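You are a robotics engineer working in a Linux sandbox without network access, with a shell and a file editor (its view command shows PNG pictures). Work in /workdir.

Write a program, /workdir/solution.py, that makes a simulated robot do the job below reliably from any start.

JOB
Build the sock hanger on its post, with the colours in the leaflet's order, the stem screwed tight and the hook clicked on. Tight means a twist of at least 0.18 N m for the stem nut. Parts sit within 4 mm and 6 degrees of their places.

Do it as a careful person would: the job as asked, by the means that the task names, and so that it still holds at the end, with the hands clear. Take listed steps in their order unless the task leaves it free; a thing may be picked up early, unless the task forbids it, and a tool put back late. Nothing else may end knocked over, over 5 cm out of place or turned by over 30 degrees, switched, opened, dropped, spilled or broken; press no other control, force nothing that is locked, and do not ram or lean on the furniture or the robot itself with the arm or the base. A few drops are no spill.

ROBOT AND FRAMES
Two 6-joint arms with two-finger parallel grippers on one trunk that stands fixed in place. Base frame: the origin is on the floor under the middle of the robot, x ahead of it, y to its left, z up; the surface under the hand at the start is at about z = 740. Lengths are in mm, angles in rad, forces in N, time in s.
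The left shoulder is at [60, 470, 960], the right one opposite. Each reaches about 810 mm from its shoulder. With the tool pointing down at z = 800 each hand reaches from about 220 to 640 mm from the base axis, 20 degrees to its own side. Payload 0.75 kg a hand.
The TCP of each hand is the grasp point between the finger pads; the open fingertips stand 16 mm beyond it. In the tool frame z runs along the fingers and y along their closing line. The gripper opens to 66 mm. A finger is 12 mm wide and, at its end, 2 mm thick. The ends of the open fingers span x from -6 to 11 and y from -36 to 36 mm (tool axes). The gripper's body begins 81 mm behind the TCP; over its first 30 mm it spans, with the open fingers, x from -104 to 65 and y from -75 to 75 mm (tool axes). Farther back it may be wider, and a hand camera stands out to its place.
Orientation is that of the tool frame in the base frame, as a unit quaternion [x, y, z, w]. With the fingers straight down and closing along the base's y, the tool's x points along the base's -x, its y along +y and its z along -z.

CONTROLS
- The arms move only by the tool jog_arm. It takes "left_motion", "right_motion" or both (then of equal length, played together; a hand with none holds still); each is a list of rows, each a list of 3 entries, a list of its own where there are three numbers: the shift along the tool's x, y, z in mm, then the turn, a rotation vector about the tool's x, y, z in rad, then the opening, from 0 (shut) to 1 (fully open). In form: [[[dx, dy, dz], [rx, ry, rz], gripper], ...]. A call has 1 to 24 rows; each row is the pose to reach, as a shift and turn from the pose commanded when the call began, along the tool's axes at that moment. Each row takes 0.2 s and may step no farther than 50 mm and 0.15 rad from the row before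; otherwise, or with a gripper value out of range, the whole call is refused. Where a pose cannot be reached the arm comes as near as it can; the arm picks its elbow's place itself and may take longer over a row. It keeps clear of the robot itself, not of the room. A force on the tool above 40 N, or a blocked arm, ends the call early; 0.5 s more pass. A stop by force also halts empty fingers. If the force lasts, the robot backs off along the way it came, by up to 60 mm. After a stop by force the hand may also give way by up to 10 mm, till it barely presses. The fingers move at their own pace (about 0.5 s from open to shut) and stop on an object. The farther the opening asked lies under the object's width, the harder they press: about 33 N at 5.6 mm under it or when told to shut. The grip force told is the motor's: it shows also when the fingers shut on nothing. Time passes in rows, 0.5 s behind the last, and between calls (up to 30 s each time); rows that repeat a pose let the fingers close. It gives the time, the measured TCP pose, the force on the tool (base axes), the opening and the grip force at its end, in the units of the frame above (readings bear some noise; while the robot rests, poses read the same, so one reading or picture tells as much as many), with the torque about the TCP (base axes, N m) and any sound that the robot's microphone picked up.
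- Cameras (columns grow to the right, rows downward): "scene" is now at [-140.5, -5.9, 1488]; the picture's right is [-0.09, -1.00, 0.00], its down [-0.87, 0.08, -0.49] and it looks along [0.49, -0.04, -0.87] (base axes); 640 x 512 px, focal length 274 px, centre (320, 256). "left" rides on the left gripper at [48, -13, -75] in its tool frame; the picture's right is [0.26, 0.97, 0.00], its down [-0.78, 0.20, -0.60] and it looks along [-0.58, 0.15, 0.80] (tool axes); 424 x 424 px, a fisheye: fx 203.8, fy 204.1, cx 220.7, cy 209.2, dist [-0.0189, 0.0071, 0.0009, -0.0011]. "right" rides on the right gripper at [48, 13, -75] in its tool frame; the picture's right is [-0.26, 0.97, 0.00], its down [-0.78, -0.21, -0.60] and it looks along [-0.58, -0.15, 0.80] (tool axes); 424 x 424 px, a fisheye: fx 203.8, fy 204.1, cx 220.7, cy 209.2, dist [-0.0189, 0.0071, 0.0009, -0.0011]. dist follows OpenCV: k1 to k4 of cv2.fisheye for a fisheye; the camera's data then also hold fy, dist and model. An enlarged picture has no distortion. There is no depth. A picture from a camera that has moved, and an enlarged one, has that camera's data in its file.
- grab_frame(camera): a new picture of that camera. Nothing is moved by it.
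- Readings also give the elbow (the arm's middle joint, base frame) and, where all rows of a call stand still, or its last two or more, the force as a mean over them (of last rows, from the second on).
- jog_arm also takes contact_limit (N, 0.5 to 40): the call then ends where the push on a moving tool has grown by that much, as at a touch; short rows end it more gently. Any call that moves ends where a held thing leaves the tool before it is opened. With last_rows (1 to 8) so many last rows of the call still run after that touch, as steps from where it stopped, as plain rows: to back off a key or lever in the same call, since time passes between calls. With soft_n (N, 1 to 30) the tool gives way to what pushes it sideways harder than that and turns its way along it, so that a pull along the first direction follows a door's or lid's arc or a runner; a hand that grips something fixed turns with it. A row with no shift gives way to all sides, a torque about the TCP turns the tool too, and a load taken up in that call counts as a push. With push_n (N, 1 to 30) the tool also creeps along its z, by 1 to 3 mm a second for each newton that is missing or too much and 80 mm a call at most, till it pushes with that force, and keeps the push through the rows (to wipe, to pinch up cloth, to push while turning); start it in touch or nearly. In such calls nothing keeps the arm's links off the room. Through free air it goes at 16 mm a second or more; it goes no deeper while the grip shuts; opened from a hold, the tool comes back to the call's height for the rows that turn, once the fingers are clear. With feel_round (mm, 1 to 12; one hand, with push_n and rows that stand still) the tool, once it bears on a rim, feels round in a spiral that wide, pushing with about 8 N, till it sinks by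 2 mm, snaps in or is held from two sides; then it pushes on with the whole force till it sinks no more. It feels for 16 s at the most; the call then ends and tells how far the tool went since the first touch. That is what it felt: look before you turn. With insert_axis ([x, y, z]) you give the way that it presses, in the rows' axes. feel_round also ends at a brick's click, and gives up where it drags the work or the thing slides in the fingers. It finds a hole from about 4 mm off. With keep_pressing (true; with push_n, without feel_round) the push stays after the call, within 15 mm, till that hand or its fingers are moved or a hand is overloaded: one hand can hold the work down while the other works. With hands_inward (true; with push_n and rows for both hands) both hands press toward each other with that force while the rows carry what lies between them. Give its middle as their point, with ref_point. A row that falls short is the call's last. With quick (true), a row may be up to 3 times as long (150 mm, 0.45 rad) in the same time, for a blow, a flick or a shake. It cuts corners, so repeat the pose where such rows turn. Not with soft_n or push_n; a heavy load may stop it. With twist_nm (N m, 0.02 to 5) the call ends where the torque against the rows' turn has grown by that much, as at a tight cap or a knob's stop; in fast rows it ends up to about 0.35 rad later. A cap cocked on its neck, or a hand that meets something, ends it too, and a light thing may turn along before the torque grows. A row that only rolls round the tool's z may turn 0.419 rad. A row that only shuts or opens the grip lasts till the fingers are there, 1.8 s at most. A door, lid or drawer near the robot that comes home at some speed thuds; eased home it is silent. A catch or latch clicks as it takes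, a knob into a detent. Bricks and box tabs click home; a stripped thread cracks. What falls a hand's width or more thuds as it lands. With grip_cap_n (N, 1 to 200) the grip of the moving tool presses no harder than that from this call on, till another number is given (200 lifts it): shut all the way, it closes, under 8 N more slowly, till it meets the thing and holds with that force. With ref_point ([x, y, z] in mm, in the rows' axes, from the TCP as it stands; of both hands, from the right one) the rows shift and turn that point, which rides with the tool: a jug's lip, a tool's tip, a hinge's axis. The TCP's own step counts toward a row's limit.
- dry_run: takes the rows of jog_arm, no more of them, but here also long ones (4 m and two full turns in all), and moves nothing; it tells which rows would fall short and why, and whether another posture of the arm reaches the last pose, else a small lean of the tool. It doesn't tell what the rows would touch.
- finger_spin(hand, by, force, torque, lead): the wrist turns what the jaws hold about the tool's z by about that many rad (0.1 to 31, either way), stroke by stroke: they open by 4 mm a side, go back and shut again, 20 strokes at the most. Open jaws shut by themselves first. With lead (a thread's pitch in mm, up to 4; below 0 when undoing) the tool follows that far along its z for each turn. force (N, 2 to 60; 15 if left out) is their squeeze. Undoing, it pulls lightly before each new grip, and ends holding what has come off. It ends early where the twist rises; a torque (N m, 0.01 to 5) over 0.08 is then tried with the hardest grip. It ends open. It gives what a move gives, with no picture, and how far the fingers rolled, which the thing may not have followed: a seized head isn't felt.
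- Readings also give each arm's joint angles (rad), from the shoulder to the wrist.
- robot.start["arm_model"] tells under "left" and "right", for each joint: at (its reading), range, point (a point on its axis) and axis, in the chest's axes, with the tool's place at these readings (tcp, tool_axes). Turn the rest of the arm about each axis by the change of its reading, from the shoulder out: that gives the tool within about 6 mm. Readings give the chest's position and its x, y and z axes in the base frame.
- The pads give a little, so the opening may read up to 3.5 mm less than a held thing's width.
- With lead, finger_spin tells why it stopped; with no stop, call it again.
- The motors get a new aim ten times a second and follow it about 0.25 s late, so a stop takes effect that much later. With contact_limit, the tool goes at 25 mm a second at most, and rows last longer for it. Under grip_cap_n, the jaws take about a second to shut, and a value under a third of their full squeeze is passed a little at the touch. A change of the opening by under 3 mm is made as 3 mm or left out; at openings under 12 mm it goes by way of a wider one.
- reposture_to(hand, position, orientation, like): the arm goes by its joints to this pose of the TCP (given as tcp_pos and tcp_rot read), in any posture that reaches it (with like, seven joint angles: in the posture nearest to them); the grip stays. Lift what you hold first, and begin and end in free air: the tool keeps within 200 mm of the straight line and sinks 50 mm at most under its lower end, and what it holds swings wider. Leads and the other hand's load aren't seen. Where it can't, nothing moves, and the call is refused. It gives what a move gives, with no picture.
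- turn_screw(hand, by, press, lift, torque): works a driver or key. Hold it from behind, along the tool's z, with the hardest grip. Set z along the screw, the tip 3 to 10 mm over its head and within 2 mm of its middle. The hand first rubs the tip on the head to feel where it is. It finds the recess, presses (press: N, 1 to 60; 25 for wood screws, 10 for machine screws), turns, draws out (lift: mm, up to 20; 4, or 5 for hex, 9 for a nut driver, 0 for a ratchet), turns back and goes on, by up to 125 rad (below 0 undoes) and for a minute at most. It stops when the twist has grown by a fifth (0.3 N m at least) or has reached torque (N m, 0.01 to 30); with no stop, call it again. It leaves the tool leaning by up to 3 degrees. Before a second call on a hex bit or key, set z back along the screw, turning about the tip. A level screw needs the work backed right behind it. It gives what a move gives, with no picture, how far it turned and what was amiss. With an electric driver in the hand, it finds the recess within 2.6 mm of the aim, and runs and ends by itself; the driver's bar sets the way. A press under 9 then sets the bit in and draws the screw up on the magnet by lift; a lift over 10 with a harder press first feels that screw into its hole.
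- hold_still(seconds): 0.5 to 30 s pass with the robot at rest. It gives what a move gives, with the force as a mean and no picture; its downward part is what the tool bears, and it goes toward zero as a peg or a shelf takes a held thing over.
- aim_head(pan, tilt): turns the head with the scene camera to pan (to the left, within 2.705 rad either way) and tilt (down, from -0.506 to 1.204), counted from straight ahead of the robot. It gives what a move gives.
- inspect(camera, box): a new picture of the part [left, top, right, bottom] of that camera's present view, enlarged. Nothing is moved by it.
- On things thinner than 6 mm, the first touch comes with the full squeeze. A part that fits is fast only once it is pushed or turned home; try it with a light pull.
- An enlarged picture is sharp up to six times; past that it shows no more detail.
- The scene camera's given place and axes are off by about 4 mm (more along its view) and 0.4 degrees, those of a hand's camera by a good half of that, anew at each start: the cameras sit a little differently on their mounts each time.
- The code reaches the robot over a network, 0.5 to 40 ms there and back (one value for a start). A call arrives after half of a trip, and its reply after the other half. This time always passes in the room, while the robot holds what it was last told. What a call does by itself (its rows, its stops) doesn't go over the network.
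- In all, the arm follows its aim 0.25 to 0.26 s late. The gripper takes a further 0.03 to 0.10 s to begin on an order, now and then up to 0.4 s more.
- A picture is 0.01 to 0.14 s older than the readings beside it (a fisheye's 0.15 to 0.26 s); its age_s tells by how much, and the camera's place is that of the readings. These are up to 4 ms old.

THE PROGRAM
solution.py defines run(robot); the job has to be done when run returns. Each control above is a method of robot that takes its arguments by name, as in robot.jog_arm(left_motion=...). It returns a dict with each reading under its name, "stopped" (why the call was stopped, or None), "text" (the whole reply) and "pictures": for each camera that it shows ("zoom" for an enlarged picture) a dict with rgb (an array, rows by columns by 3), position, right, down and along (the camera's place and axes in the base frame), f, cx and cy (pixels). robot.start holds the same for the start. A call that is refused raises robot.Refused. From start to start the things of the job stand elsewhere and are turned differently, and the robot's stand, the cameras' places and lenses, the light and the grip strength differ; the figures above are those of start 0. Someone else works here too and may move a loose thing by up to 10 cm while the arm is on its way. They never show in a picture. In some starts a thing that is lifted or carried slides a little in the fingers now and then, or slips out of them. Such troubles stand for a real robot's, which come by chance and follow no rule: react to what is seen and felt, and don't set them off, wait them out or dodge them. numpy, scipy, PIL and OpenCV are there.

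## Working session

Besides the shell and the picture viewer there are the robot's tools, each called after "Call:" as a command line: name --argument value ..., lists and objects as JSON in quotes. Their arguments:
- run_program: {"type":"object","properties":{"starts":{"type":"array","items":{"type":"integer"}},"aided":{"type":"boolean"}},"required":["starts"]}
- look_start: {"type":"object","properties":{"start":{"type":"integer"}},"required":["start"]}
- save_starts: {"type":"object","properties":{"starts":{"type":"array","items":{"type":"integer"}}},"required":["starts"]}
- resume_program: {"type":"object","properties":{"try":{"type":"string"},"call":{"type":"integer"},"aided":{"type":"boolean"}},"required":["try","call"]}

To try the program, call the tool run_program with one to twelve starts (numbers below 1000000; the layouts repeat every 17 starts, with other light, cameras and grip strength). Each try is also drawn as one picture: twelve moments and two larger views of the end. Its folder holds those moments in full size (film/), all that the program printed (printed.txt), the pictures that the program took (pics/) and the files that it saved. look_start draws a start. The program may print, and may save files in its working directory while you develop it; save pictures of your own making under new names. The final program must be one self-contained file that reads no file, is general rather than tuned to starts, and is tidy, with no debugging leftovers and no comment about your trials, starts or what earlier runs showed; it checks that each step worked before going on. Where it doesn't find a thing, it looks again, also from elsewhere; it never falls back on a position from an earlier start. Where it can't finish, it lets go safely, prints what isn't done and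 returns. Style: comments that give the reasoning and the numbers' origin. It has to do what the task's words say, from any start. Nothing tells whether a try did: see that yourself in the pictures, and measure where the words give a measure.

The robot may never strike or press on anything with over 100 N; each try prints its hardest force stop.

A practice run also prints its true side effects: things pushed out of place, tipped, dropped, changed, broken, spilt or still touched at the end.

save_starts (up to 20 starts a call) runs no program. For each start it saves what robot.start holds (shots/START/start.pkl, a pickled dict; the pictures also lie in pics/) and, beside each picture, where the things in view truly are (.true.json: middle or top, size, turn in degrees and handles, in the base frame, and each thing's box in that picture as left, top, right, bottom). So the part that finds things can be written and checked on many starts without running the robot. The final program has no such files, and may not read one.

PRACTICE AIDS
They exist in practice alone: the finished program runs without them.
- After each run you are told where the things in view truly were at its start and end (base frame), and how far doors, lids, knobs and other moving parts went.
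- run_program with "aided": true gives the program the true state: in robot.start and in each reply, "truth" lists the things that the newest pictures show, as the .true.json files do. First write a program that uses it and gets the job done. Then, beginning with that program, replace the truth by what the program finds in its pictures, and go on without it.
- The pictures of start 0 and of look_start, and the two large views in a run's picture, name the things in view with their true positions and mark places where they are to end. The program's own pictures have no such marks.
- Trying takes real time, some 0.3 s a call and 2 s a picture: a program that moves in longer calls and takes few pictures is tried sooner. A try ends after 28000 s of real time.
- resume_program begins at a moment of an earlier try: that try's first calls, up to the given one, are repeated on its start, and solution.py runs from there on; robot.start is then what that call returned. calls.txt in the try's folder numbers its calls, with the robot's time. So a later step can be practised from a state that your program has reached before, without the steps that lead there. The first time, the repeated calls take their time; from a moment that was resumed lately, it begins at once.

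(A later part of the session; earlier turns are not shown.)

```bash
cd /workdir && cat src/d_parts.py src/e_world.py
```

```text
# ---------------------------------------------------------------------------
# The parts; their sizes are fitted to enlarged pictures from several sides
# ---------------------------------------------------------------------------

TABLE = 740.0
HUB_LEVEL = 823.0             # the hub's top face, which is the origin of its frame
SOCKET_RADIUS, SOCKET_HALF = 30.55, 6.27
BOSS_TOP, STUD_RADIUS, STUD_TOP = 14.4, 3.85, 48.0
# A peg arm's origin lies on its tenon's axis, level with the bar's underside; x runs along the bar.
BAR_END, BAR_TOP, BAR_HALF, TENON = 138.0, 14.0, 6.0, 22.0
STAR_RADIUS = SOCKET_RADIUS + BAR_END
# Disc, nut and hook have their origin at the mouth of their hole and z along it.
DISC_RADIUS, DISC_PLATE, DISC_BOSS, DISC_TOP = 40.0, 3.6, 14.0, 18.0
NUT_RADIUS, NUT_BODY, NUT_COLLAR, NUT_TOP = 14.2, (20.0, 46.0), 52.0, 66.0
CAP_RADIUS, CAP_TOP, WIRE_RADIUS, LOOP_RADIUS, LOOP_MIDDLE = 9.0, 22.0, 3.7, 20.4, 66.5
COLOURS = ("blue", "green", "yellow", "pink")


def hub_shape():
    hub = Shape("white")
    hub.prism(polygon(8, 41 / np.cos(22.5 * DEG), 22.5 * DEG), -20, 0, edges="ts")
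    hub.cylinder(15.9, 0, BOSS_TOP).cylinder(STUD_RADIUS, BOSS_TOP, STUD_TOP, edges="st")
    for k in range(8):
        square = polygon(4, SOCKET_HALF * 2 ** 0.5, 45 * DEG) + [SOCKET_RADIUS, 0]
        square = apply(rot_z(k * 45 * DEG), np.c_[square, np.zeros(4)])
        for a, b in zip(square, np.roll(square, 1, 0)):
            hub.line(a, b, unit(square.mean(0) - (a + b) / 2))
    return hub


def post_shape():
    """The cup that holds the hub, and the foot plate under it, in the hub's frame."""
    post = Shape("wood").prism(polygon(8, 50 / np.cos(22.5 * DEG), 22.5 * DEG), -83, -20, edges="")
    return post.box((-56, 56), (-56, 56), (-83, -72), edges="")


def arm_shape(colour):
    arm = Shape(colour, 1.2)
    arm.rounded_box((-BAR_HALF, BAR_END), (-BAR_HALF, BAR_HALF), (0, BAR_TOP), 0.8)
    arm.rounded_box((-BAR_HALF, BAR_HALF), (-BAR_HALF, BAR_HALF), (-TENON, 1.5), 0.8, (2, 1))
    arm.painted = 2
    for x in (69, 123):                                   # the two clothes pegs
        arm.box((x - 7, x + 7), (-10, 10), (-58, -3), edges="")
    return arm


def rack_shape():
    """The stretch of a rack that belongs to one peg arm, in that arm's frame."""
    rack = Shape("wood").box((-19, 19), (-22, 22), (-72, -1.5), edges="")
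    return rack.box((-26, 96), (-22, 22), (-72, -60), edges="")


def board_shape():
    """The small board with two upright pins that lies about on the table."""
    board = Shape("red wood").box((-35, 35), (-75, 75), (0, 8), edges="t")
    board.painted = 1
    for y in (-40, 40):
        board.cylinder(4, 8, 23, shift(y=y), "")
    return board


def disc_shape():
    disc = Shape("white").cylinder(DISC_RADIUS, 0, DISC_PLATE, edges="bt")
    return disc.cylinder(DISC_BOSS, DISC_PLATE, DISC_TOP, edges="ts").ring(4.4, DISC_TOP, hole=True)


def nut_shape():
    nut = Shape("teal", 1.0).cylinder(10.9, 0, NUT_BODY[0], edges="bs").ring(3.8, 0, hole=True)
    nut.cylinder(NUT_RADIUS, *NUT_BODY, edges="s").ring(13.7, NUT_BODY[0]).ring(13.7, NUT_BODY[1])
    return nut.cylinder(8.4, NUT_BODY[1], NUT_COLLAR, edges="ts").cylinder(3.9, NUT_COLLAR, NUT_TOP, edges="ts")


def hook_shape():
    """The wire leaves the cap along z, bends off towards x and curls back over the axis."""
    hook = Shape("white", 1.0).cylinder(CAP_RADIUS, 0, CAP_TOP)
    a = np.linspace(60, 302, 10) * DEG
    wire = np.vstack([CAP_TOP * EZ, 35.7 * EZ, LOOP_MIDDLE * EZ + LOOP_RADIUS * np.c_[np.sin(a), 0 * a, -np.cos(a)]])
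    for a, b in zip(wire, wire[1:]):
        along = unit(b - a)
        hook.cylinder(WIRE_RADIUS, 0, norm(b - a), pose(np.c_[np.cross(EY, along), EY, along], a), "s")
    return hook


@functools.lru_cache(None)
def gripper_shape(width):
    """Fingers, rail, wrist and both cameras in the tool frame, as the other hand's camera shows them."""
    gripper = Shape("white", halo=1.5)
    levels = ((16, (-1.4, 8), (0, 2)), (-55, (-30, 26), (6.8, 28)), (-75, (-30, 26), (6.8, 35)))
    for s in (1, -1):
        gripper.solid([(x, s * (width / 2 + y), z) for z, xs, ys in levels for x in xs for y in ys])
    gripper.box((-24, 24), (-77, 77), (-104, -77), edges="")
    gripper.box((-42, 30), (-40, 40), (-200, -77), edges="")
    gripper.box((-112, -42), (-24, 24), (-142, -90), edges="")
    return gripper.box((30, 64), (-25, 25), (-100, -78), edges="")


def fingertip_shape(width):
    """The last 25 mm of both fingers, exactly enough to tell how the hand's own camera sits."""
    tips = Shape("black", 0.8)
    for s in (1, -1):
        end, root = ([(x, s * (width / 2 + y), z) for x in xs for y in ys[::int(np.sign(x))]]
                     for z, xs, ys in ((15.5, (-1.4, 8), (0, 2)), (-9.5, (-10.1, 12.3), (2.4, 15))))
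        for k in range(4):
            tips.line(end[k - 1], end[k]).line(end[k], root[k])
        tips.solid(end + root)
    return tips


HUB, POST, RACK, BOARD = hub_shape(), post_shape(), rack_shape(), board_shape()
DISC, NUT, HOOK = disc_shape(), nut_shape(), hook_shape()
# The leaflet is an A3 sheet that leans back by 30 degrees; x runs up the sheet from its foot.
LEAFLET = Shape("white", 5.0).box((0, 300), (-212, 212), (-2, 0), edges="t")
LEAFLET_LEAN = rot_y(-60 * DEG)
# The table's top, the black platform and the arms' feet on it.
FURNITURE = Shape("wood").box((-500, 1200), (-900, 900), (500, TABLE), edges="")
FURNITURE.box((-500, 175), (-900, 900), (TABLE, 835), edges="")
FURNITURE.box((-40, 140), (395, 545), (835, 1000), edges="").box((-40, 140), (-545, -395), (835, 1000), edges="")
FOREARM_SHAPE = Shape("white").box((-45, 45), (-45, 45), (-40, FOREARM), edges="")
ARMS = {colour: arm_shape(colour) for colour in COLOURS}

# The ways each part can lie: a pose, and the turns about the vertical that make a difference.
ALL_ROUND = np.arange(0, 360, 10) * DEG
HUB_RESTS = [(shift(z=HUB_LEVEL), [0.0])]
RACK_LEVEL, DROOP = 809.5, 2 * DEG            # in a rack an arm droops, and points away from the robot
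RACK_RESTS = [(shift(z=RACK_LEVEL) @ rot_y(DROOP), np.arange(-75, 76, 5) * DEG)]
FALLEN_RESTS = [(shift(z=TABLE + 7) @ rot_x(s * 90 * DEG), np.arange(0, 360, 6) * DEG) for s in (1, -1)]
BOARD_RESTS = [(shift(z=TABLE), np.arange(0, 180, 6) * DEG)]
DISC_RESTS = [(shift(z=TABLE), [0.0])]
NUT_RESTS = [(shift(z=TABLE + NUT_RADIUS) @ rot_y(90 * DEG), ALL_ROUND)]
HOOK_RESTS = [(shift(z=TABLE + CAP_RADIUS + 1) @ rot_y(94 * DEG) @ rot_z(s * 90 * DEG), ALL_ROUND) for s in (1, -1)]


# ---------------------------------------------------------------------------
# The things in the room, and ways between them
# ---------------------------------------------------------------------------

class Thing:
    def __init__(self, name, shape, T=None, rests=(), grasps=None):
        self.name, self.shape, self.rests, self.grasps = name, shape, rests, grasps
        self.T = T                            # where it stands; None in a hand or while lost
        self.held = None                      # its pose in the tool frame, while a hand has it
        self.mounted = False

    @property
    def racked(self):
        """Whether it is a piece of a rack, or a peg arm that stands in one."""
        return ((self.shape is RACK or self.shape in ARMS.values()) and self.T is not None
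                and abs(self.T[2, 3] - RACK_LEVEL) < 7 and not self.mounted)


def clearance(P, pad, obstacles, most=30.0):
    """For each set of points in P, how far it stays from the obstacles beyond each point's pad."""
    flat, pad = np.array(P.reshape(-1, 3).T, np.float32, order="C"), np.broadcast_to(pad, P.shape[:-1]).ravel()
    far, reach = np.full(len(pad), float(most)), most + pad.max()
    for shape, T in obstacles:
        corners, back = apply(T, shape.corners), np.float32(inv(T))
        low, high = np.float32([corners.min(0) - reach, corners.max(0) + reach])[..., None]
        near = np.nonzero(((flat > low) & (flat < high)).all(0))[0]
        if len(near):
            far[near] = np.minimum(far[near], shape.distance(back[:3, :3] @ flat[:, near] + back[:3, 3:], reach) - pad[near])
    return far.reshape(P.shape[:-1]).min(-1)


def gripper_clearance(tools, width, obstacles):
    """The farther a point is from the TCP, the less surely it is placed: its pad is 4 % of that."""
    skin = gripper_shape(round(width)).skin
    return clearance(apply(tools, skin), 0.04 * np.linalg.norm(skin, axis=1), obstacles)


def hand_clearance(hand, tools, width, obstacles, load=None):
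    """The clearance of gripper, forearm and a load (shape, pose in the tool frame) at these poses."""
    elbows = joint_frames(hand.side, inverse(hand.side, tools))[1]
    least = np.minimum(gripper_clearance(tools, width, obstacles),
                       clearance(apply(elbows, np.outer(np.arange(0, FOREARM, 40), EZ)), 50, obstacles))
    if load is not None:
        least = np.minimum(least, clearance(apply(tools @ load[1], load[0].skin), 0, obstacles))
    return least


def arm_bodies(hand, T, width):
    """The hand's gripper and forearm as obstacles, with the tool at T."""
    return [(gripper_shape(round(width)), T), (FOREARM_SHAPE, joint_frames(hand.side, inverse(hand.side, T))[1])]


def raised(hand, T, height):
    """T lifted, and drawn in towards the shoulder as far as it takes to keep it in reach."""
    T = shift(z=height) @ T
    w = T[:3, 3] - WRIST_TO_TCP * T[:3, 2] - shoulder(hand.side)
    most = np.sqrt(max(598 ** 2 - w[2] ** 2, 0))
    return shift(*-polar(max(0.0, norm(w[:2]) - most) * min(1, height / 30), heading(w))) @ T


class World:
    def __init__(self, robot):
        self.link = Link(robot)
        self.hands = [Hand(self.link, "left"), Hand(self.link, "right")]
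        self.head, self.head_fix = View(robot.start["pictures"]["scene"]), np.eye(4)
        self.things = [Thing("furniture", FURNITURE, np.eye(4))]
        self.hub = self.add("hub", HUB, rests=HUB_RESTS)
        self.arms = [self.add(f"{colour} peg arm", ARMS[colour], rests=RACK_RESTS, grasps=ARM_GRASPS)
                     for colour in 2 * COLOURS]
        self.disc = self.add("disc", DISC, rests=DISC_RESTS, grasps=DISC_GRASPS)
        self.nut = self.add("stem nut", NUT, rests=NUT_RESTS, grasps=NUT_GRASPS)
        self.hook = self.add("hook", HOOK, rests=HOOK_RESTS, grasps=HOOK_GRASPS)

    def add(self, *description, **more):
        self.things.append(Thing(*description, **more))
        return self.things[-1]

    def move(self, thing, T):
        """Note a thing's new place. With an arm in a rack go that rack and its other arms."""
        old, racked, thing.T = thing.T, thing.racked, T
        if racked and thing.racked:
            d = gap(old, T) * [1, 1, 0, 0, 0, 1]
            for other in self.things:
                if other is not thing and other.racked and norm(gap(old, other.T)[:3]) < 150:
                    other.T = nudged(other.T, d, old[:3, 3])

    def look(self, points, margin):
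        """An enlarged picture from the head that holds these points."""
        view = self.link.enlarge("scene", self.head.project(apply(inv(self.head_fix), points)), margin, 85)
        view.camera = self.head_fix @ view.camera
        return view

    def other(self, hand):
        return self.hands[hand is self.hands[0]]

    def standing(self, *but):
        return [(thing.shape, thing.T) for thing in self.things if thing.T is not None and thing not in but]

    def bodies(self, hand):
        """A hand with its load, as it is now."""
        load = [(hand.load.shape, hand.at @ hand.load.held)] if hand.load else []
        return arm_bodies(hand, hand.at, hand.width) + load

    def route(self, hand, target, margin=14.0):
        """Joint angles to target: up, across and down, as low as keeps the margin. None if blocked."""
        obstacles = self.standing() + self.bodies(self.other(hand))
        load = hand.load and (hand.load.shape, hand.load.held)
        width = max(hand.width, hand.opening)
        ends = np.array([hand.at, target])
        at_ends = np.minimum(hand_clearance(hand, ends, width, obstacles, load), margin) - 1.5

        def free(path):
            """Near either end it needs no more clearance than that end has."""
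            fine = np.vstack([path, (path[1:] + path[:-1]) / 2])
            tools = hand.pose_at(fine)
            away = np.linalg.norm(tools[:, None, :3, 3] - ends[:, :3, 3], axis=2)
            need = np.minimum((at_ends + 0.15 * np.maximum(away - 30, 0)).min(1), margin)
            return (hand_clearance(hand, tools, width, obstacles, load) >= need).all()

        rises = []
        for T, q in zip(ends, (hand.joints, hand.joints_for(target))):
            rises.append([q[None]])
            for height in (30, 60, 90, 120, 160, 210):
                step = hand.joints_for(raised(hand, T, height))
                rise = np.vstack([rises[-1][-1], step])
                if (joint_room(step) < min(joint_room(q), 0) - 0.03 or np.abs(step - rise[-2]).max() > 0.7
                        or not free(rise[-2:])):
                    break
                rises[-1].append(rise)
        for up, down in sorted(itertools.product(*rises), key=lambda pair: len(pair[0]) + len(pair[1])):
            across = np.vstack([up[-1], hand.swing(up[-1], down[-1])])
            if free(across):
                return np.vstack([up[1:], across[1:], down[-2::-1]])
        return None

    def go(self, hand, target):
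        """Move a hand through free air. The other hand, if it is empty, gets out of the way."""
        hand.fix, mate = np.eye(4), self.other(hand)
        ahead, load = np.array([target, target @ shift(z=55)]), hand.load and (hand.load.shape, hand.load.held)
        if mate.load is None and hand_clearance(hand, ahead, hand.opening, self.bodies(mate), load).min() < 25:
            self.park(mate)
        path = self.route(hand, target)
        for blocker in (mate, hand) if mate.load is None else (hand,):
            if path is None:
                self.park(blocker)
                path = self.route(hand, target)
        if path is None:
            raise Trouble(f"no free way for the {hand.name} hand")
        hand.follow(path)

    def park(self, hand):
        """Beside the work and above everything, where the hand hides nothing from the head."""
        hand.fix = np.eye(4)
        target = tool_at([330, -480 * hand.side, 1000], 0, 0)
        if norm(gap(hand.at, target)[:3]) > 20:
            path = self.route(hand, target)
            path = self.route(hand, target, 3.0) if path is None else path
            if path is None:
                raise Trouble(f"the {hand.name} hand is hemmed in")
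            hand.follow(path)
```

```bash
cd /workdir && cat src/f_survey.py src/g_grasps.py
```

```text
# ---------------------------------------------------------------------------
# Finding the things from the head, reading the leaflet, calibrating the arms
# ---------------------------------------------------------------------------

WORK_AREA = ((200, 860), (-640, 640))     # the part of the table that the hands can reach
FOUND = 0.5                               # true fits score 0.6 to 0.8, false ones under 0.45


def head_views(world):
    """Enlarged pictures from the head that cover the work area."""
    for hand in world.hands:
        world.park(hand)
    return [world.look(list(itertools.product((240, 800), (y - 240, y + 240), (TABLE, 830))), 0)
            for y in (-350, 0, 350)]


def overviews(world):
    """Sets of pictures of the table: from the head, then from each free hand over its own side."""
    yield head_views(world)
    for hand, (x, y) in itertools.product(world.hands, ((300, 420), (480, 420), (300, 200), (450, 230))):
        spot = np.array([x + 70, -y * hand.side, TABLE])
        T = tool_at([x, spot[1], 1000], heading(spot - shoulder(hand.side)), 20 * DEG)
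        if hand.load is None and hand.room(T) > 0.05:
            world.go(hand, T)
            yield [hand.look(spot + list(itertools.product((-130, 130), (-150, 150), [0])), 0)]
            world.park(hand)


def sightings(world, thing, views):
    """The poses at which these views show such a thing, the surest first.

    What is known hides it, but for the racks and their other colours: those may have gone with it.
    """
    hiders = [(other.shape, other.T) for other in world.things[1:] if other is not thing and other.T is not None
              and (other.shape is thing.shape or thing.shape not in ARMS.values() or not other.racked)]
    found = []
    for fit in search(thing.shape, thing.rests, views, hiders + grippers(world), WORK_AREA):
        if fit.score > FOUND and all(norm(gap(fit.T, T)[:3]) > 100 for T in found):
            found.append(fit.T)
    return found


def find(world, thing, *view_sets):
    """Look for a thing all over the table: in the views at hand, then in new ones from elsewhere."""
    for views in itertools.chain(view_sets, overviews(world)):
        found = sightings(world, thing, views)
        if found:
            return world.move(thing, found[0])
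    thing.T = None
    raise Trouble(f"the {thing.name} is not in sight")


def find_leaflet(world, hub):
    """The leaflet is the big white sheet behind the hub. Returns its pose and a close picture."""
    whole = View(world.link.robot.grab_frame(camera="scene")["pictures"]["scene"])
    sheet = np.array(list(itertools.product(np.arange(-30, 330, 24), np.arange(-240, 241, 24), [0])))
    on = (np.abs(sheet[:, 0] - 150) < 150) & (np.abs(sheet[:, 1]) < 212)
    feet = np.array(list(itertools.product(np.arange(170, 500, 8), np.arange(-300, 301, 8), [0])))
    feet = feet + [*hub[:2, 3], TABLE]
    white = sample(whole.likeness("white"), whole.project(feet[:, None] + apply(LEAFLET_LEAN, sheet)))
    T = shift(*feet[np.argmax(white[:, on].mean(1) - white[:, ~on].mean(1))]) @ LEAFLET_LEAN
    view = world.look(apply(T, LEAFLET.corners), 10)
    fit = refine(LEAFLET, T, spread([10, 10, 4], [1, 2, 6]), [view], sigmas=(16, 8, 4, 2, 1.2))
    if fit.score < FOUND:
        raise Trouble("the leaflet is not in sight")
    return fit.T, view


def read_leaflet(view, T):
    """The colours in the order of the steps, each with the heading of its two sockets.

    Steps 2 to 5 each show their part in the panel's corner; the view from above shows the star,
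    its top being the side away from the robot. The places are in mm on the sheet.
    """
    def colours(patches):
        tints = []
        for patch in patches:
            L = np.log(sample(view.rgb, view.project(apply(T, patch))[None])[0] + 6)
            chroma = L[:, ::2] - L[:, 1:2]
            tint = chroma - np.median(chroma, 0)          # against the paper round the print
            tints.append(unit(np.linalg.norm(tint, axis=1) @ tint))
        match = np.array(tints) @ unit([CHROMA[colour][1] for colour in COLOURS]).T
        order = max(itertools.permutations(range(4)), key=lambda order: match[range(4), order].sum())
        if match[range(4), order].min() < 0.6:
            raise Trouble("the leaflet's colours cannot be made out")
        return [COLOURS[k] for k in order]

    square = np.array(list(itertools.product(np.arange(-7, 7.1, 0.7), np.arange(-9, 9.1, 0.7), [0])))
    steps = colours([square + place for place in ((260, 9, 0), (260, -92, 0), (260, -193, 0), (173, 111, 0))])
    ray = np.array(list(itertools.product(np.r_[-33:-13, 14:34], np.arange(-4.5, 4.6, 0.5), [0])))
    star = colours([apply(shift(44, -101) @ rot_z(k * 45 * DEG), ray) for k in range(4)])
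    return [(colour, star.index(colour) * 45 * DEG) for colour in steps]


def fit_errors(hands, seen_from, hub):
    """The arms' errors and the hub's place that make all sightings of the hub agree."""
    def errors(x, hand):
        return x[3:].reshape(2, -1)[hands.index(hand)] * ERROR_SIZES

    def hub_at(x):
        return shift(*x[:2]) @ hub @ rot_z(x[2] * DEG)

    def misses(x):
        # A sighting is good to about 0.4 mm and 0.2 degrees.
        return np.concatenate([x[3:], x[:3] / 20] + [
            gap(hub_at(x), hand.true_camera(q, given, errors(x, hand)) @ seen) / np.repeat([0.4, 0.2 * DEG], 3)
            for hand, q, given, seen in seen_from])

    start = np.concatenate([np.zeros(3)] + [hand.errors / ERROR_SIZES for hand in hands])
    x = least_squares(misses, start, loss="soft_l1").x
    for hand in hands:
        hand.errors = errors(x, hand)
    return hub_at(x)


def seat_camera(hand):
    """Where the hand's camera sees its own fingertips tells how it sits on its mount."""
    tips = fingertip_shape(hand.width)
    view = hand.look(apply(hand.at, tips.corners), 8)
    fit = locate(tips, view.tool, spread(2.5, 0.1), [view], reach=8)
    note('tips', view=pack(view), T=fit.T); say('tips', hand.name, '%.2f' % fit.score, fmt(gap(np.eye(4), inv(view.tool) @ fit.T)))  # DEV
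    if fit.score > FOUND:
        hand.seat[:3] = (view.tool - fit.T)[:3, 3] @ view.camera[:3, :3]


def calibrate(world, hub):
    """Each hand looks at the hub from several sides. Returns the hub's pose as both agree on it."""
    seen_from = []
    for hand in world.hands:
        towards, count = heading(hub[:3, 3] - shoulder(hand.side)), 0
        for turn, lean, back, up in ((0, 20, 90, 85), (45, 30, 60, 80), (-45, 30, 60, 80), (0, 35, 50, 75),
                                     (0, 5, 130, 70), (25, 15, 180, 95), (-20, 20, 110, 90), (0, 10, 170, 110)):
            way = towards + turn * DEG * hand.side
            T = tool_at(hub[:3, 3] - polar(back, way, -up), way, lean * DEG)
            if count == 5 or hand.room(T) < 0.05:
                continue
            if not hand.seat.any():
                seat_camera(hand)
            world.go(hand, T)
            view = hand.look(apply(hub, HUB.corners), 12 if count else 35)
            hiders = [(gripper_shape(round(hand.width)), view.tool)]
            fit = locate(HUB, hub, spread(15, 5), [view], hiders, 15 if count else 45, 2 if count else 5)
            note('cal', view=pack(view), T=fit.T); say('cal', hand.name, '%.2f' % fit.score, fmt(gap(hub, fit.T)))  # DEV
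            if fit.score > FOUND:
                count += 1
                seen_from.append((hand, view.joints, view.given, inv(view.camera) @ fit.T))
                hub = fit_errors(world.hands, seen_from, hub)
        if count < 3:
            raise Trouble(f"the {hand.name} hand's camera does not find the hub")
        world.park(hand)
    return hub


def survey(world):
    """Find all things and calibrate the arms. Returns the leaflet's colours with their headings."""
    views = head_views(world)
    find(world, world.hub, views)
    world.add("post", POST, world.hub.T)
    T, close = find_leaflet(world, world.hub.T)
    world.add("leaflet", LEAFLET, T)
    colours = read_leaflet(close, T)
    for arm in world.arms:
        find(world, arm, views)
        if arm.racked:
            world.add("rack", RACK, arm.T @ rot_y(-DROOP))
    for thing in (world.disc, world.nut, world.hook):
        find(world, thing, views)
    board = world.add("board", BOARD, rests=BOARD_RESTS)
    board.T = next(iter(sightings(world, board, views)), None)
    # The head's camera sits a little off, and all that it saw is off alike.
    hub = calibrate(world, world.hub.T)
    world.head_fix = shift(*(hub - world.hub.T)[:3, 3])
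    for thing in world.things[1:]:
        if thing.T is not None:
            thing.T = hub if thing.shape in (HUB, POST) else world.head_fix @ thing.T
    return colours


# ---------------------------------------------------------------------------
# Choosing grasps
# ---------------------------------------------------------------------------

APPROACH = 55.0               # from here the hand looks at a thing, then goes straight to it
PICK_GAP, RELEASE_GAP = 14.0, 8.0     # by how much the fingers are wider than the thing


class Grasp:
    """The tool's pose in a thing's frame, the thing's width there, and what speaks against it."""

    def __init__(self, T, width, cost, mounts):
        self.T, self.width, self.cost = T, width, cost
        self.mounts = mounts                  # whether the thing may be pushed home by it


def pinches(shape, point, closing, approach, width, leans, spins=(0,), depths=(10,), cost=0.0, mounts=True):
    """Grasps across a point: leaning about the closing line, spun about z, the camera to either side.

    depth is how far beyond the TCP the point lies between the fingers; their tips are at 16.
    """
    grasps = []
    for lean, spin, depth, flip in itertools.product(leans, spins, depths, (1, -1)):
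        axes = np.c_[np.cross(closing, approach), closing, approach] * [flip, flip, 1]
        T = rot_z(spin * DEG) @ pose(axes, point) @ rot_y(flip * lean * DEG) @ shift(-3, 0, -depth)
        grasps.append(Grasp(T, width, cost + 0.05 * (depth - min(depths)), mounts))
    free = gripper_clearance(stack(grasps), width + RELEASE_GAP, [(shape, np.eye(4))]) > 0.5
    return [grasp for grasp, ok in zip(grasps, free) if ok]


def stack(grasps):
    return np.array([grasp.T for grasp in grasps])


def arm_grasps():
    """Over the tenon, where a push does not tip the bar; farther out or flat, only to pass it on."""
    bar, grasps = ARMS["blue"], []
    for x, cost in ((3, 0.0), (10, 0.3), (17, 0.7), (25, 1.2)):
        grasps += pinches(bar, (x, 0, 9), EY, -EZ, 12, range(-50, 56, 5), cost=cost)
    for x, cost in ((96, 0.0), (130, 0.3)):
        grasps += pinches(bar, (x, 0, 7), EY, -EZ, 12, range(-60, 61, 15), cost=cost, mounts=False)
    for x, way in itertools.product((40, 96), (EY, -EY)):
        grasps += pinches(bar, (x, 0, 7), EZ, way, 14, range(-30, 31, 15), depths=(13,), cost=1, mounts=False)
    return grasps


# Nut and hook lie with their x or y upright. A grasp from their upper end can stand them up; by
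# the others they are only laid down anew. Where a part is thin, the tool can also lean sideways.
STANDING_LEANS, OTHER_LEANS = range(35, 71, 5), range(80, 151, 10)


def nut_grasps():
    spins = np.arange(156, 205, 6)
    return (pinches(NUT, (0, 0, 33), EY, -EZ, 2 * NUT_RADIUS, STANDING_LEANS, spins, (7, 11))
            + pinches(NUT, (0, 0, 33), EY, -EZ, 2 * NUT_RADIUS, OTHER_LEANS, spins, (7, 11), mounts=False)
            + pinches(NUT, (0, 0, 8), EY, -EZ, 21.8, range(70, 151, 10), range(144, 217, 6), (12,), 0.7, False)
            + pinches(NUT, (0, 0, 61), EY, -EZ, 7.8, range(40, 131, 10), range(130, 231, 10), (12,), 1, False))


def hook_grasps():
    grasps = []
    for up in (1, -1):
        spins = 90 * up + np.arange(-12, 13, 6)
        grasps += pinches(HOOK, (0, 0, 12), EY, -EZ, 2 * CAP_RADIUS, STANDING_LEANS, spins, (11, 13))
        grasps += pinches(HOOK, (0, 0, 12), EY, -EZ, 2 * CAP_RADIUS, OTHER_LEANS, spins, (11, 13), mounts=False)
        for angle, (leans, depth) in itertools.product(np.arange(50, 281, 15) * DEG, (
                ((-15, 0, 15), 13.5), ((-30, 30), 15), ((-55, -42, 42, 55), 16.5))):
            out = np.array([np.sin(angle), 0, -np.cos(angle)])
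            grasps += pinches(HOOK, LOOP_MIDDLE * EZ + LOOP_RADIUS * out, out, up * EY, 2 * WIRE_RADIUS,
                              leans, depths=(depth,), cost=1.5, mounts=False)
    return grasps


ARM_GRASPS, NUT_GRASPS, HOOK_GRASPS = arm_grasps(), nut_grasps(), hook_grasps()
DISC_GRASPS = pinches(DISC, (0, 0, 13), EY, -EZ, 2 * DISC_BOSS, range(0, 51, 10), range(0, 360, 12))
# Shut fingers whose lowest edge rests on a bar, over its tenon.
POKES = [Grasp(tool_at([1, 0, BAR_TOP], spin * DEG, lean * DEG) @ shift(-8, 0, -16), 0, lean / 100, False)
         for spin in range(0, 360, 15) for lean in range(0, 51, 10)]


def strain(hand, stages):
    """The cost of going through these stages (first axis) of tool poses; infinite if it can't."""
    q = hand.joints_for(stages)
    room = hand.room(stages).min(0)
    smooth = np.abs(np.diff(q, axis=0, prepend=q[:1])).max((0, -1)) < 0.9
    # A nearly straight elbow or wrist has to turn far for a small correction.
    cost = 4 * np.maximum(0.25 - room, 0) + np.maximum(0.6 - q[..., 4].min(0), 0)
    return np.where((room > 0.02) & smooth, cost, np.inf)


def crowding(hand, costs, stages, widths, obstacles):
    """Adds to the finite costs what nearness to obstacles at these stages costs."""
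    least = np.where(np.isfinite(costs), 30.0, 0)
    for width, tools in itertools.product(np.unique(widths), stages):
        which = (least > 0.3) & (widths == width)
        if which.any():
            least[which] = np.minimum(least[which], hand_clearance(hand, tools[which], width, obstacles))
    return costs + np.where(least > 0.3, 0.2 * np.maximum(5 - least, 0) + 0.01 * (30 - least), np.inf)


def pick_costs(hand, T, grasps, obstacles):
    """For each grasp, the cost of taking a thing at T and lifting it."""
    tools = T @ stack(grasps)
    stages = np.array([tools @ shift(z=-APPROACH), tools, shift(z=30) @ tools])
    costs = strain(hand, stages) + [grasp.cost for grasp in grasps]
    widths = np.array([grasp.width + PICK_GAP for grasp in grasps])
    # A fingertip may brush the table: the soft arm gives way by a few millimetres at 2 N.
    obstacles = [(shape, shift(z=-4 * (shape is FURNITURE)) @ at) for shape, at in obstacles]
    return crowding(hand, costs, stages[1::-1], widths, obstacles)


class Seat:
    """Where a part belongs. Each way is a list of the part's poses on its way in, up to its release."""

    def __init__(self, T, ways, references):
        self.T, self.ways = T, T @ np.array(ways)
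        self.proud = np.array(ways)[:, -1, 2, 3]      # how far short of home each way ends
        self.references = references          # the things that show the cameras where the seat is

    def costs(self, hand, grasps, obstacles):
        """By way and grasp, the cost of mounting the part and drawing the hand back."""
        tools = np.swapaxes(self.ways, 0, 1)[:, :, None] @ stack(grasps)
        stages = np.concatenate([tools, tools[-1:] @ shift(z=-25)])
        costs = 0.1 * self.proud[:, None] + [grasp.cost if grasp.mounts else np.inf for grasp in grasps]
        possible = np.isfinite(costs) & (hand.room(tools[0]) > 0)
        costs[~possible] = np.inf
        costs[possible] += strain(hand, stages[:, possible])
        # Of the many ways of a round part, only each grasp's best few are worth a closer look.
        costs[costs > np.sort(costs, 0)[min(3, len(costs) - 1)]] = np.inf
        widths = np.broadcast_to([grasp.width + RELEASE_GAP for grasp in grasps], costs.shape)
        return crowding(hand, costs, stages[-2:], widths, obstacles)


HANDOVER_GAP = 16.0           # the least that the two grippers stay apart


def plan_handover(giver, gives, give_costs, taker, takes, take_costs, obstacles):
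    """The cheapest way from one hand's grasps to the other's: (cost, give, take, thing's pose, approach)."""
    give_costs = give_costs + [10.0 * (grasp.mounts and len(gives) > 1) for grasp in gives]
    best = [np.argsort(costs)[:min(60, np.isfinite(costs).sum())] for costs in (give_costs, take_costs)]
    if not len(best[0]) or not len(best[1]):
        return None
    gives, takes = [gives[k] for k in best[0]], [takes[k] for k in best[1]]
    offered, taken = stack(gives), stack(takes)
    backs = np.array([np.eye(4)] + [shift(*APPROACH * unit([x, 0, -1])) for x in (0, 1, -1)])
    apart = np.array([gripper_clearance(taken[:, None] @ backs, takes[0].width + PICK_GAP, [(gripper_shape(24), T)])
                      for T in offered])
    # The taker comes straight on where it can, else aslant from the side away from the giver.
    back = 1 + np.argmax(apart[..., 1:] - [0, 4, 4], -1)
    apart = np.minimum(apart[..., 0], np.take_along_axis(apart, back[..., None], -1)[..., 0])
    pairs = np.add.outer(give_costs[best[0]], take_costs[best[1]])
    pairs += np.where(apart > HANDOVER_GAP, 0.05 * (30 - apart) + 0.3 * (back > 1), np.inf)
    # The meeting is in front of the robot and above the hanger, with the thing as upright as may be.
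    choices = list(itertools.product((290, 350), (-80, 0, 80), range(0, 360, 15), (0, 25, -25), (0, 45, -45, 90, -90)))
    x, y, yaw, pitch, roll = np.array(choices, float).T
    meetings = rot_z(yaw * DEG) @ rot_y(pitch * DEG) @ rot_x(roll * DEG)
    meetings[:, :3, 3] = np.c_[x, y, 0 * x + 985] - meetings[:, :3, :3] @ offered[:, :3, 3].mean(0) / 2
    ease = [np.array([strain(hand, meetings @ np.array([T, T @ shift(z=-APPROACH)])[:, None]) for T in tools])
            for hand, tools in ((giver, offered), (taker, taken))]
    total = pairs[..., None] + ease[0][:, None] + ease[1] + (np.abs(pitch) + np.abs(roll)) / 60
    for k in np.argsort(total, None)[:60]:
        i, j, m = np.unravel_index(k, total.shape)
        if not np.isfinite(total[i, j, m]):
            break
        tools = meetings[m] @ offered[i], meetings[m] @ taken[j]
        if taker.room(tools[1] @ backs[back[i, j]]) > 0 and all(
                hand_clearance(hand, T[None], 30, obstacles + arm_bodies(mate, U, 24))[0] > HANDOVER_GAP - 2
                for hand, T, mate, U in ((giver, tools[0], taker, tools[1]), (taker, tools[1], giver, tools[0]))):
            return total[i, j, m], gives[i], takes[j], meetings[m], backs[back[i, j]]
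    return None


def cornered(side, inset, z, tilt=8 * DEG):
    """A peg arm's pose in its seat's frame, tipped so that its tenon's inner corner on one side is lowest.

    That corner lies inset from both walls of the socket's corner, and z above the hub's top.
    """
    place = shift(inset - SOCKET_HALF, side * (SOCKET_HALF - inset), z)
    return place @ rot_y(-tilt) @ rot_x(-side * tilt) @ shift(BAR_HALF, -side * BAR_HALF, TENON)


def arm_seat(world, angle):
    """The tenon has 0.5 mm of play and no chamfer, and the arm is placed to about 1 mm.

    So it goes in corner first: that corner dips into the socket well clear of the walls, is drawn
    into the socket's corner, and is set upright against both walls. Fingers that would meet the
    hub's boss let go with the tenon half in.
    """
    ways = [[cornered(side, 2.5, 14), cornered(side, 2.5, 3), cornered(side, 2.5, -6), cornered(side, -4, -6),
             cornered(side, -4, -6, 0), cornered(side, -1, -12, 0), shift(z=proud)]
            for side in (1, -1) for proud in (0, 10)]
    return Seat(world.hub.T @ rot_z(angle) @ shift(SOCKET_RADIUS), ways, [world.hub])


def peg_seat(base, level, top, references):
    """A seat on a round peg of the base that reaches from level to top; the part may be turned any way."""
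    ways = [[rot_z(spin) @ shift(z=z) for z in (top - level + 12, top - level + 3, 0)]
            for spin in np.arange(0, 360, 10) * DEG]
    return Seat(base @ shift(z=level), ways, references)
```

```bash
cd /workdir && cat src/h_handling.py src/i_mounting.py
```

```text
# ---------------------------------------------------------------------------
# Picking up, passing from hand to hand, letting go
# ---------------------------------------------------------------------------

class Plan:
    """Which hand picks a thing up by which grasp, and how it then passes it on or where it lays it."""

    def __init__(self, cost, hand, grasp, handover=None, spot=None):
        self.cost, self.hand, self.grasp, self.handover, self.spot = cost, hand, grasp, handover, spot


def plan_for(world, thing, seat, coming=()):
    """The cheapest plan that brings a thing into a hand that can mount it; None if there is none.

    coming are obstacles that are not there yet. Only a peg arm is long enough to change hands.
    """
    obstacles, grasps, plans = world.standing(thing) + list(coming), thing.grasps, []
    picks = {hand: pick_costs(hand, thing.T, grasps, obstacles) for hand in world.hands}
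    mounts = {hand: seat.costs(hand, grasps, obstacles).min(0) for hand in world.hands}
    for hand in world.hands:
        costs = picks[hand] + mounts[hand]
        if np.isfinite(costs).any():
            plans.append(Plan(costs.min(), hand, grasps[costs.argmin()]))
    for hand in world.hands if not plans and thing in world.arms else ():
        mate = world.other(hand)
        found = plan_handover(hand, grasps, picks[hand], mate, grasps, mounts[mate], obstacles)
        if found:
            plans.append(Plan(found[0] + 2, hand, found[1], found[2:]))
    return min(plans, key=lambda plan: plan.cost, default=None)


def plan_relay(world, thing, seat, coming=()):
    """The plan to lay a thing on a free spot from where the same hand can later take it to its seat.

    Failing that, a spot where it is at least easy to pick up again will do.
    """
    now, plans = world.standing(thing), []
    later, centre = now + list(coming), apply(thing.T, middle(thing.shape))
    flat = shift(-centre[0], -centre[1], TABLE + 1 - apply(thing.T, thing.shape.corners)[:, 2].min()) @ thing.T
    spots = np.array(list(itertools.product(range(280, 680, 25), range(-575, 576, 25), [TABLE + 12])), float)
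    room = clearance(spots[:, None], 0, later[1:], 130)
    free = (room > 70) & (np.linalg.norm((spots - seat.T[:3, 3])[:, :2], axis=1) > STAR_RADIUS + 75)
    for hand in world.hands:
        picks = pick_costs(hand, thing.T, thing.grasps, now)
        best = np.argsort(picks)[:min(60, np.isfinite(picks).sum())]
        if not len(best):
            continue
        mounts = seat.costs(hand, thing.grasps, later).min(0)
        able = np.isfinite(mounts)
        # A lying part is best taken from its upper end, so that end should point at the shoulder.
        out = spots[free] - shoulder(hand.side)
        offs = np.array([0] if thing.shape is DISC else [0, 30, -30, 60, -60, 90, -90]) * DEG
        turns = heading(out)[:, None] + offs - heading(centre - shoulder(hand.side) if thing.shape is DISC
                                                       else -thing.T[:3, 2])
        effort = (np.linalg.norm(spots[free] - centre, axis=1) / 600 + (130 - room[free]) / 40)[:, None]
        effort = effort + np.abs(offs) / 2 + np.abs(wrap(turns)) / 4
        tried = 0
        for i, j in zip(*np.unravel_index(np.argsort(effort, None), effort.shape)):
            T = shift(*spots[free][i, :2]) @ rot_z(turns[i, j]) @ flat
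            lays = picks[best] + pick_costs(hand, T, [thing.grasps[k] for k in best], now)
            if np.isfinite(lays).any():
                again = pick_costs(hand, T, thing.grasps, later)
                cost = lays.min() + effort[i, j] + 2 * min((again + mounts)[able].min(initial=np.inf), again.min() + 5)
                plans.append(Plan(cost, hand, thing.grasps[best[lays.argmin()]], spot=T))
                tried += 1
                if tried >= 12 and min(plan.cost for plan in plans) < 10 or tried == 60:
                    break
    return min(plans, key=lambda plan: plan.cost, default=None)


def grippers(world):
    return [(gripper_shape(round(hand.width)), hand.at) for hand in world.hands]


def middle(shape):
    return (shape.corners.min(0) + shape.corners.max(0)) / 2


def sight(world, hand, thing, T, mm, deg):
    """Where the hand's camera sees a thing that is thought to be at T, give or take so much; or None."""
    view = hand.look(apply(T, thing.shape.corners), 25)
    cov = spread(mm, deg, shift(*apply(T, middle(thing.shape))), T[:3, 3])
    fit = locate(thing.shape, T, cov, [view], world.standing(thing)[1:] + grippers(world), 2.5 * np.max(mm))
    note('sight', view=pack(view), T=fit.T, guess=T, name=thing.name); say('sight', thing.name, '%.2f' % fit.score, fmt(gap(T, fit.T)))  # DEV
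    return fit.T if fit.score > FOUND else None


def close_on(hand, thing, T, grasp):
    """Go straight to the grasp of a thing at T, and shut the fingers on it."""
    target = T @ grasp.T
    hand.follow(hand.line(target, 12))
    hand.settle(target, 1.0, 2)
    # The fingers draw the thing into their middle plane and square to their faces.
    slip = gap(inv(grasp.T), inv(hand.at) @ T)
    pinch = nudged(inv(grasp.T), slip * [1, 0, 1, 0, 0, 0])
    hand.grip(0, 3)
    say('close', hand.name, 'width %.1f' % hand.width, fmt(slip))  # DEV
    # The pads give: the opening reads up to 3.5 mm less than the width.
    if not -4.0 < hand.width - grasp.width < 1.5:
        hand.grip(grasp.width + PICK_GAP, 3)
        hand.follow(hand.line(hand.at @ shift(z=-APPROACH), 12))
        return None
    return pinch


def pick(world, thing, planner):
    """Pick a thing up by the planner's plan, made anew if the thing is not where it was. Returns that plan."""
    for _ in range(6):
        if thing.T is None:
            find(world, thing)
        plan, planned = planner(), thing.T
        if plan is None:
            raise Trouble(f"no hand can get at the {thing.name}")
        hand, grasp = plan.hand, plan.grasp
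        say('plan', thing.name, hand.name, gname(grasp), '%.1f' % plan.cost, gname(plan.handover[0]) if plan.handover else '')  # DEV
        hand.opening = grasp.width + PICK_GAP
        world.go(hand, planned @ grasp.T @ shift(z=-APPROACH))
        # What lies on the table may lie partly on the board, 8 mm higher.
        T = sight(world, hand, thing, planned, *(([6, 6, 2], [1.5, 1.5, 4]) if thing.racked else ([6, 6, 4], [5, 5, 6])))
        if T is None:
            find(world, thing)
            continue
        world.move(thing, T)
        moved = gap(planned @ grasp.T, T @ grasp.T)
        if (norm(moved[:3]) > 15 or norm(moved[3:]) > 12 * DEG
                or np.isinf(pick_costs(hand, T, [grasp], world.standing(thing))[0])):
            continue
        hand.follow(hand.line(T @ grasp.T @ shift(z=-25), 15))
        thing.held = close_on(hand, thing, T, grasp)
        if thing.held is not None:
            hand.load, hand.grasp, thing.T = thing, grasp, None
            hand.follow(hand.line(shift(z=32) @ hand.at, 8))
            return plan
    raise Trouble(f"the {thing.name} could not be picked up")


def let_go(hand, back=APPROACH):
    """Open the fingers a little and draw them back along themselves, as far as the arm allows."""
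    hand.grip(hand.grasp.width + RELEASE_GAP, 3)
    hand.load = None
    path = hand.line(hand.at @ shift(z=-back), 12)
    hand.follow(path[:max(2, int(np.cumprod(joint_room(path) > -0.1).sum()))])


def hand_over(world, giver, take, meeting, back):
    """The giver holds its load at the meeting place; the other hand looks at it there and takes it."""
    taker, thing = world.other(giver), giver.load
    world.go(giver, meeting @ giver.grasp.T)
    for _ in range(3):
        T = giver.at @ thing.held
        taker.opening = take.width + PICK_GAP
        world.go(taker, T @ take.T @ back)
        T = sight(world, taker, thing, T, 4, 2.5)
        if T is None:
            continue
        taker.follow(taker.line(T @ take.T @ nudged(np.eye(4), 0.5 * gap(np.eye(4), back)), 15))
        held = close_on(taker, thing, T, take)
        if held is not None:
            taker.load, taker.grasp, thing.held = thing, take, held
            let_go(giver)
            return taker
    raise Trouble(f"the {thing.name} could not be passed from hand to hand")


def lay_down(world, hand, T):
    """Set the load down at T, which is a millimetre above the table."""
    thing = hand.load
    target = T @ inv(thing.held)
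    world.go(hand, shift(z=30) @ target)
    hand.follow(hand.line(shift(z=-1.5) @ target, 6))
    let_go(hand)
    thing.T = shift(z=-1) @ T


def fetch(world, thing, seat):
    """Bring a thing into a hand that can mount it, laying it down anew on the way if need be."""
    for _ in range(4):
        plan = pick(world, thing, lambda: plan_for(world, thing, seat) or plan_relay(world, thing, seat))
        if plan.spot is None:
            return hand_over(world, plan.hand, *plan.handover) if plan.handover else plan.hand
        lay_down(world, plan.hand, plan.spot)
    raise Trouble(f"the {thing.name} cannot be taken so that it can be mounted")


def clear_away(world, thing, seat):
    """Move a loose part that would be hard to get at under or beside the finished star."""
    star = [(ARMS["blue"], arm_seat(world, k * 45 * DEG).T) for k in range(8)]
    away = norm((apply(thing.T, middle(thing.shape)) - seat.T[:3, 3])[:2])
    if away < STAR_RADIUS + 130:
        later = plan_for(world, thing, seat, star) if away > STAR_RADIUS + 40 else None
        if (later is None or later.cost > 1.5) and plan_relay(world, thing, seat, star):
            plan = pick(world, thing, lambda: plan_relay(world, thing, seat, star))
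            lay_down(world, plan.hand, plan.spot)


# ---------------------------------------------------------------------------
# Measuring a held part against its seat, with the idle hand as a second eye
# ---------------------------------------------------------------------------

def watch(world, hand, thing, parts, tools):
    """Bring the idle hand to where it sees a thing from the side, as it and the tool take these poses."""
    idle = world.other(hand)
    marks = apply(parts[0], thing.shape.skin[np.linalg.norm(thing.shape.skin, axis=1) < 26])
    spot = marks.mean(0)
    # The spot lies straight ahead of the camera, so the idle hand's own fingers do not hide it.
    choices = np.array(list(itertools.product(range(0, 360, 15), (15, 25, 35, 45), (200, 240, 290), (0, 90, -90))))
    around, above, far, roll = choices.T
    poses = shift(*spot) @ rot_z(around * DEG) @ rot_y((90 + above) * DEG) @ rot_z(roll * DEG)
    poses[:, :3, 3] -= poses[:, :3, 2] * far[:, None] + poses[:, :3, :3] @ idle.eye[:3, 3]
    costs = strain(idle, poses[None]) + np.abs(idle.joints_for(poses) - idle.joints).max(1) / 4
    costs += np.abs(poses[:, :3, 2] @ unit(spot - apply(tools[0], hand.eye[:3, 3]))) + far / 200 + above / 60
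    if thing.shape in ARMS.values():          # a bar shows its pitch from the side only
        costs += 1.5 * np.abs(poses[:, :3, 2] @ parts[0][:3, 0])
    working = [body for T in tools for body in arm_bodies(hand, T, hand.width)]
    obstacles = world.standing() + working + [(thing.shape, T) for T in parts]
    best = np.argsort(costs)[:min(150, np.isfinite(costs).sum())]
    best = best[hand_clearance(idle, poses[best], idle.width, obstacles) > 22]
    for k in best:
        eye = apply(poses[k], idle.eye[:3, 3])
        costs[k] += 4 * np.any([shape.blocks(apply(inv(T), eye), apply(inv(T), marks))
                                for shape, T in world.standing(thing)[1:] + working[:1]], 0).mean()
    for k in best[np.argsort(costs[best])[:5]]:
        idle.fix = np.eye(4)
        path = world.route(idle, poses[k])
        if path is not None:
            say('watch', choices[k], '%.1f' % costs[k])  # DEV
            return idle.follow(path)
    say('nowatch', np.isfinite(costs).sum(), len(best), idle.at[:3, 3], hand.at[:3, 3], choices[best[:8]].tolist(), hand_clearance(idle, idle.at[None], idle.width, world.standing()), hand_clearance(idle, idle.at[None], idle.width, world.bodies(hand)))  # DEV
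    raise Trouble(f"no place from which to watch the {thing.name}")


def measure(world, hand, thing, seat):
    """Find from both hands' cameras where they and a part truly are, as counted from its seat.

    A part in the fingers can slide along them and tip about their closing line; one that was let
    go in its seat may stand too high. Returns whether the cameras found part and seat.
    """
    idle, held, centre, base = world.other(hand), thing is hand.load, seat.T[:3, 3], seat.references[0]
    world.link.call("hold_still", seconds=0.5)            # the pictures are up to 0.26 s old
    part = hand.at @ thing.held if held else thing.T
    skin, top = thing.shape.skin, base.shape.skin[base.shape.skin[:, 2] > -1]
    views = [eye.look(np.vstack([apply(part, skin[np.linalg.norm(skin, axis=1) < span]), apply(base.T, top)]), 8)
             for eye, span in ((hand, 42), (idle, 95))]
    others = world.standing(thing, *seat.references)[1:]
    own, mate = [(gripper_shape(round(eye.width)), eye.at) for eye in (hand, idle)]
    covs = [spread(3, 1.2), spread(3, 1.2), spread([2, 0.7, 2], [0.7, 3, 0.7], hand.at @ shift(z=10), centre)
            if held else spread([0.7, 0.7, 4], [1, 2, 2], part, centre)]
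    start = np.zeros((3, 6))
    for k, view in enumerate(views):
        hiders = world.standing(thing, base)[1:] + [own, mate, (thing.shape, part)]
        seen = locate(base.shape, base.T, covs[k], [view], hiders, 8, 2)
        start[k] = -gap(shift(*centre), seen.T @ inv(base.T) @ shift(*centre)) * (seen.score > 0.35)
    x, H, shares, counts = adjust(
        [(thing.shape, part, [int(held), 0, 1])] + [(ref.shape, ref.T, [0, 0, 0]) for ref in seat.references],
        [(*own, [1, 0, 0]), (*mate, [0, 1, 0])] + [(*body, [0, 0, 0]) for body in others],
        list(zip(views, ([1, 0, 0], [0, 1, 0]))), covs, centre, start, (16, 8, 4, 2, 1.2))
    for k, view in enumerate(views):  # DEV
        note('measure', view=pack(view), x=x, held=held, part=part, centre=centre, name=thing.name, k=k, own=own[1], mate=mate[1], widths=(hand.width, idle.width), things=[(t.name, t.T) for t in world.things if t is not thing], refs=[r.name for r in seat.references])  # DEV
    say('measure', shares.ravel(), counts.ravel().astype(int), 'tool', fmt(x[0]), 'part', fmt(x[2]))  # DEV
    if min(shares[0].max(), shares[1:].max()) < FOUND:
        return False
    if held:
        thing.held = inv(hand.at) @ nudged(part, x[2], centre)
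    else:
        thing.T = nudged(part, x[2], centre)
    for eye, nudge in ((hand, x[0]), (idle, x[1])):
        eye.fix = nudged(eye.fix, nudge, centre)
    return True


# ---------------------------------------------------------------------------
# Mounting the parts
# ---------------------------------------------------------------------------

def height(seat, T):
    return float((inv(seat.T) @ T)[2, 3])


def present(world, hand, seat, way=None):
    """Hold the load over its seat, with the other hand watching. Returns the way in."""
    thing = hand.load
    if way is None:
        way = seat.ways[seat.costs(hand, [hand.grasp], world.standing())[:, 0].argmin()]
    tools = way @ inv(thing.held)
    world.go(hand, tools[0])
    watch(world, hand, thing, way[[0, -1]], np.array([tools[0], tools[-1], tools[-1] @ shift(z=-APPROACH)]))
    return way


def take_aim(world, hand, seat, part):
    """Measure and correct until the load hangs at this pose, just clear of its seat."""
    thing = hand.load
    for _ in range(4):
        if not measure(world, hand, thing, seat):
            raise Trouble(f"the cameras do not find the {thing.name} over its seat")
        target = part @ inv(thing.held)
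        off = norm(gap(hand.at @ thing.held, part)[:3])
        if off > 3:
            hand.follow(hand.line(target, 6))
        hand.settle(target, 0.6)
        if off < 3:
            break


def press(hand, start, *tools):
    """Go through these poses in touch with the work. The arm is soft: 3 mm too far presses with 2 N."""
    path = [hand.line(T, 2, before) for before, T in zip((start,) + tools, tools)]
    stopped = hand.play(hand.leading(np.vstack(path))[0])
    if stopped:
        raise Trouble(f"the {hand.name} arm was stopped: {stopped}")


def mount_arm(world, hand, seat):
    arm, way = hand.load, present(world, hand, seat)
    for _ in range(5):
        take_aim(world, hand, seat, way[1])
        press(hand, *way[1:-1] @ inv(arm.held))
        say('  deep', fmt(gap(np.eye(4), inv(seat.T) @ hand.at @ arm.held)))  # DEV
        if measure(world, hand, arm, seat) and height(seat, hand.at @ arm.held) < TENON - 6:
            break
        hand.follow(hand.line(way[0] @ inv(arm.held), 6))
    else:
        raise Trouble(f"the {arm.name} does not go into its socket")
    press(hand, hand.at, shift(z=-4) @ way[-1] @ inv(arm.held))
    arm.T, arm.mounted = seat.T @ shift(z=max(0.0, height(seat, hand.at @ arm.held))) @ rot_y(DROOP), True
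    let_go(hand)
    press_home(world, hand, arm, seat)


def press_home(world, hand, arm, seat):
    """A bar that stands proud would hold the disc up: press it down with shut fingertips."""
    for overshoot in (6, 10, 16, None):
        seen = measure(world, hand, arm, seat)
        say('  seated', seen, fmt(gap(np.eye(4), inv(seat.T) @ arm.T)))  # DEV
        if seen and height(seat, arm.T) < 1.2:
            return
        costs = [pick_costs(h, seat.T, POKES, world.standing(arm)) + 0.5 * (h is not hand) for h in world.hands]
        h, k = np.unravel_index(np.argmin(costs), np.shape(costs))
        if overshoot is None or np.isinf(costs[h][k]):
            break
        hand, home = world.hands[h], seat.T @ POKES[k].T
        above = shift(z=height(seat, arm.T) + 12) @ home
        world.park(world.other(hand))
        hand.opening = 0
        world.go(hand, above)
        watch(world, hand, arm, arm.T[None], np.array([above, home]))
        measure(world, hand, arm, seat)
        hand.settle(above, 1.0)
        press(hand, above, shift(z=-overshoot) @ home)
        hand.follow(hand.line(above @ shift(z=-25), 10))
    raise Trouble(f"the {arm.name} is not seated in its socket")


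def mount_pair(world, colour, angle):
    """Both arms of a colour, each into the socket that is the easier to bring it to."""
    arms = [arm for arm in world.arms if arm.shape is ARMS[colour]]
    seats = [arm_seat(world, angle + turn) for turn in (0, np.pi)]

    def cost(order):
        plans = [plan_for(world, arm, seat) for arm, seat in zip(arms, order)]
        return sum(plan.cost if plan else 100 for plan in plans)

    for arm, seat in zip(arms, min((seats, seats[::-1]), key=cost)):
        mount_arm(world, fetch(world, arm, seat), seat)
```

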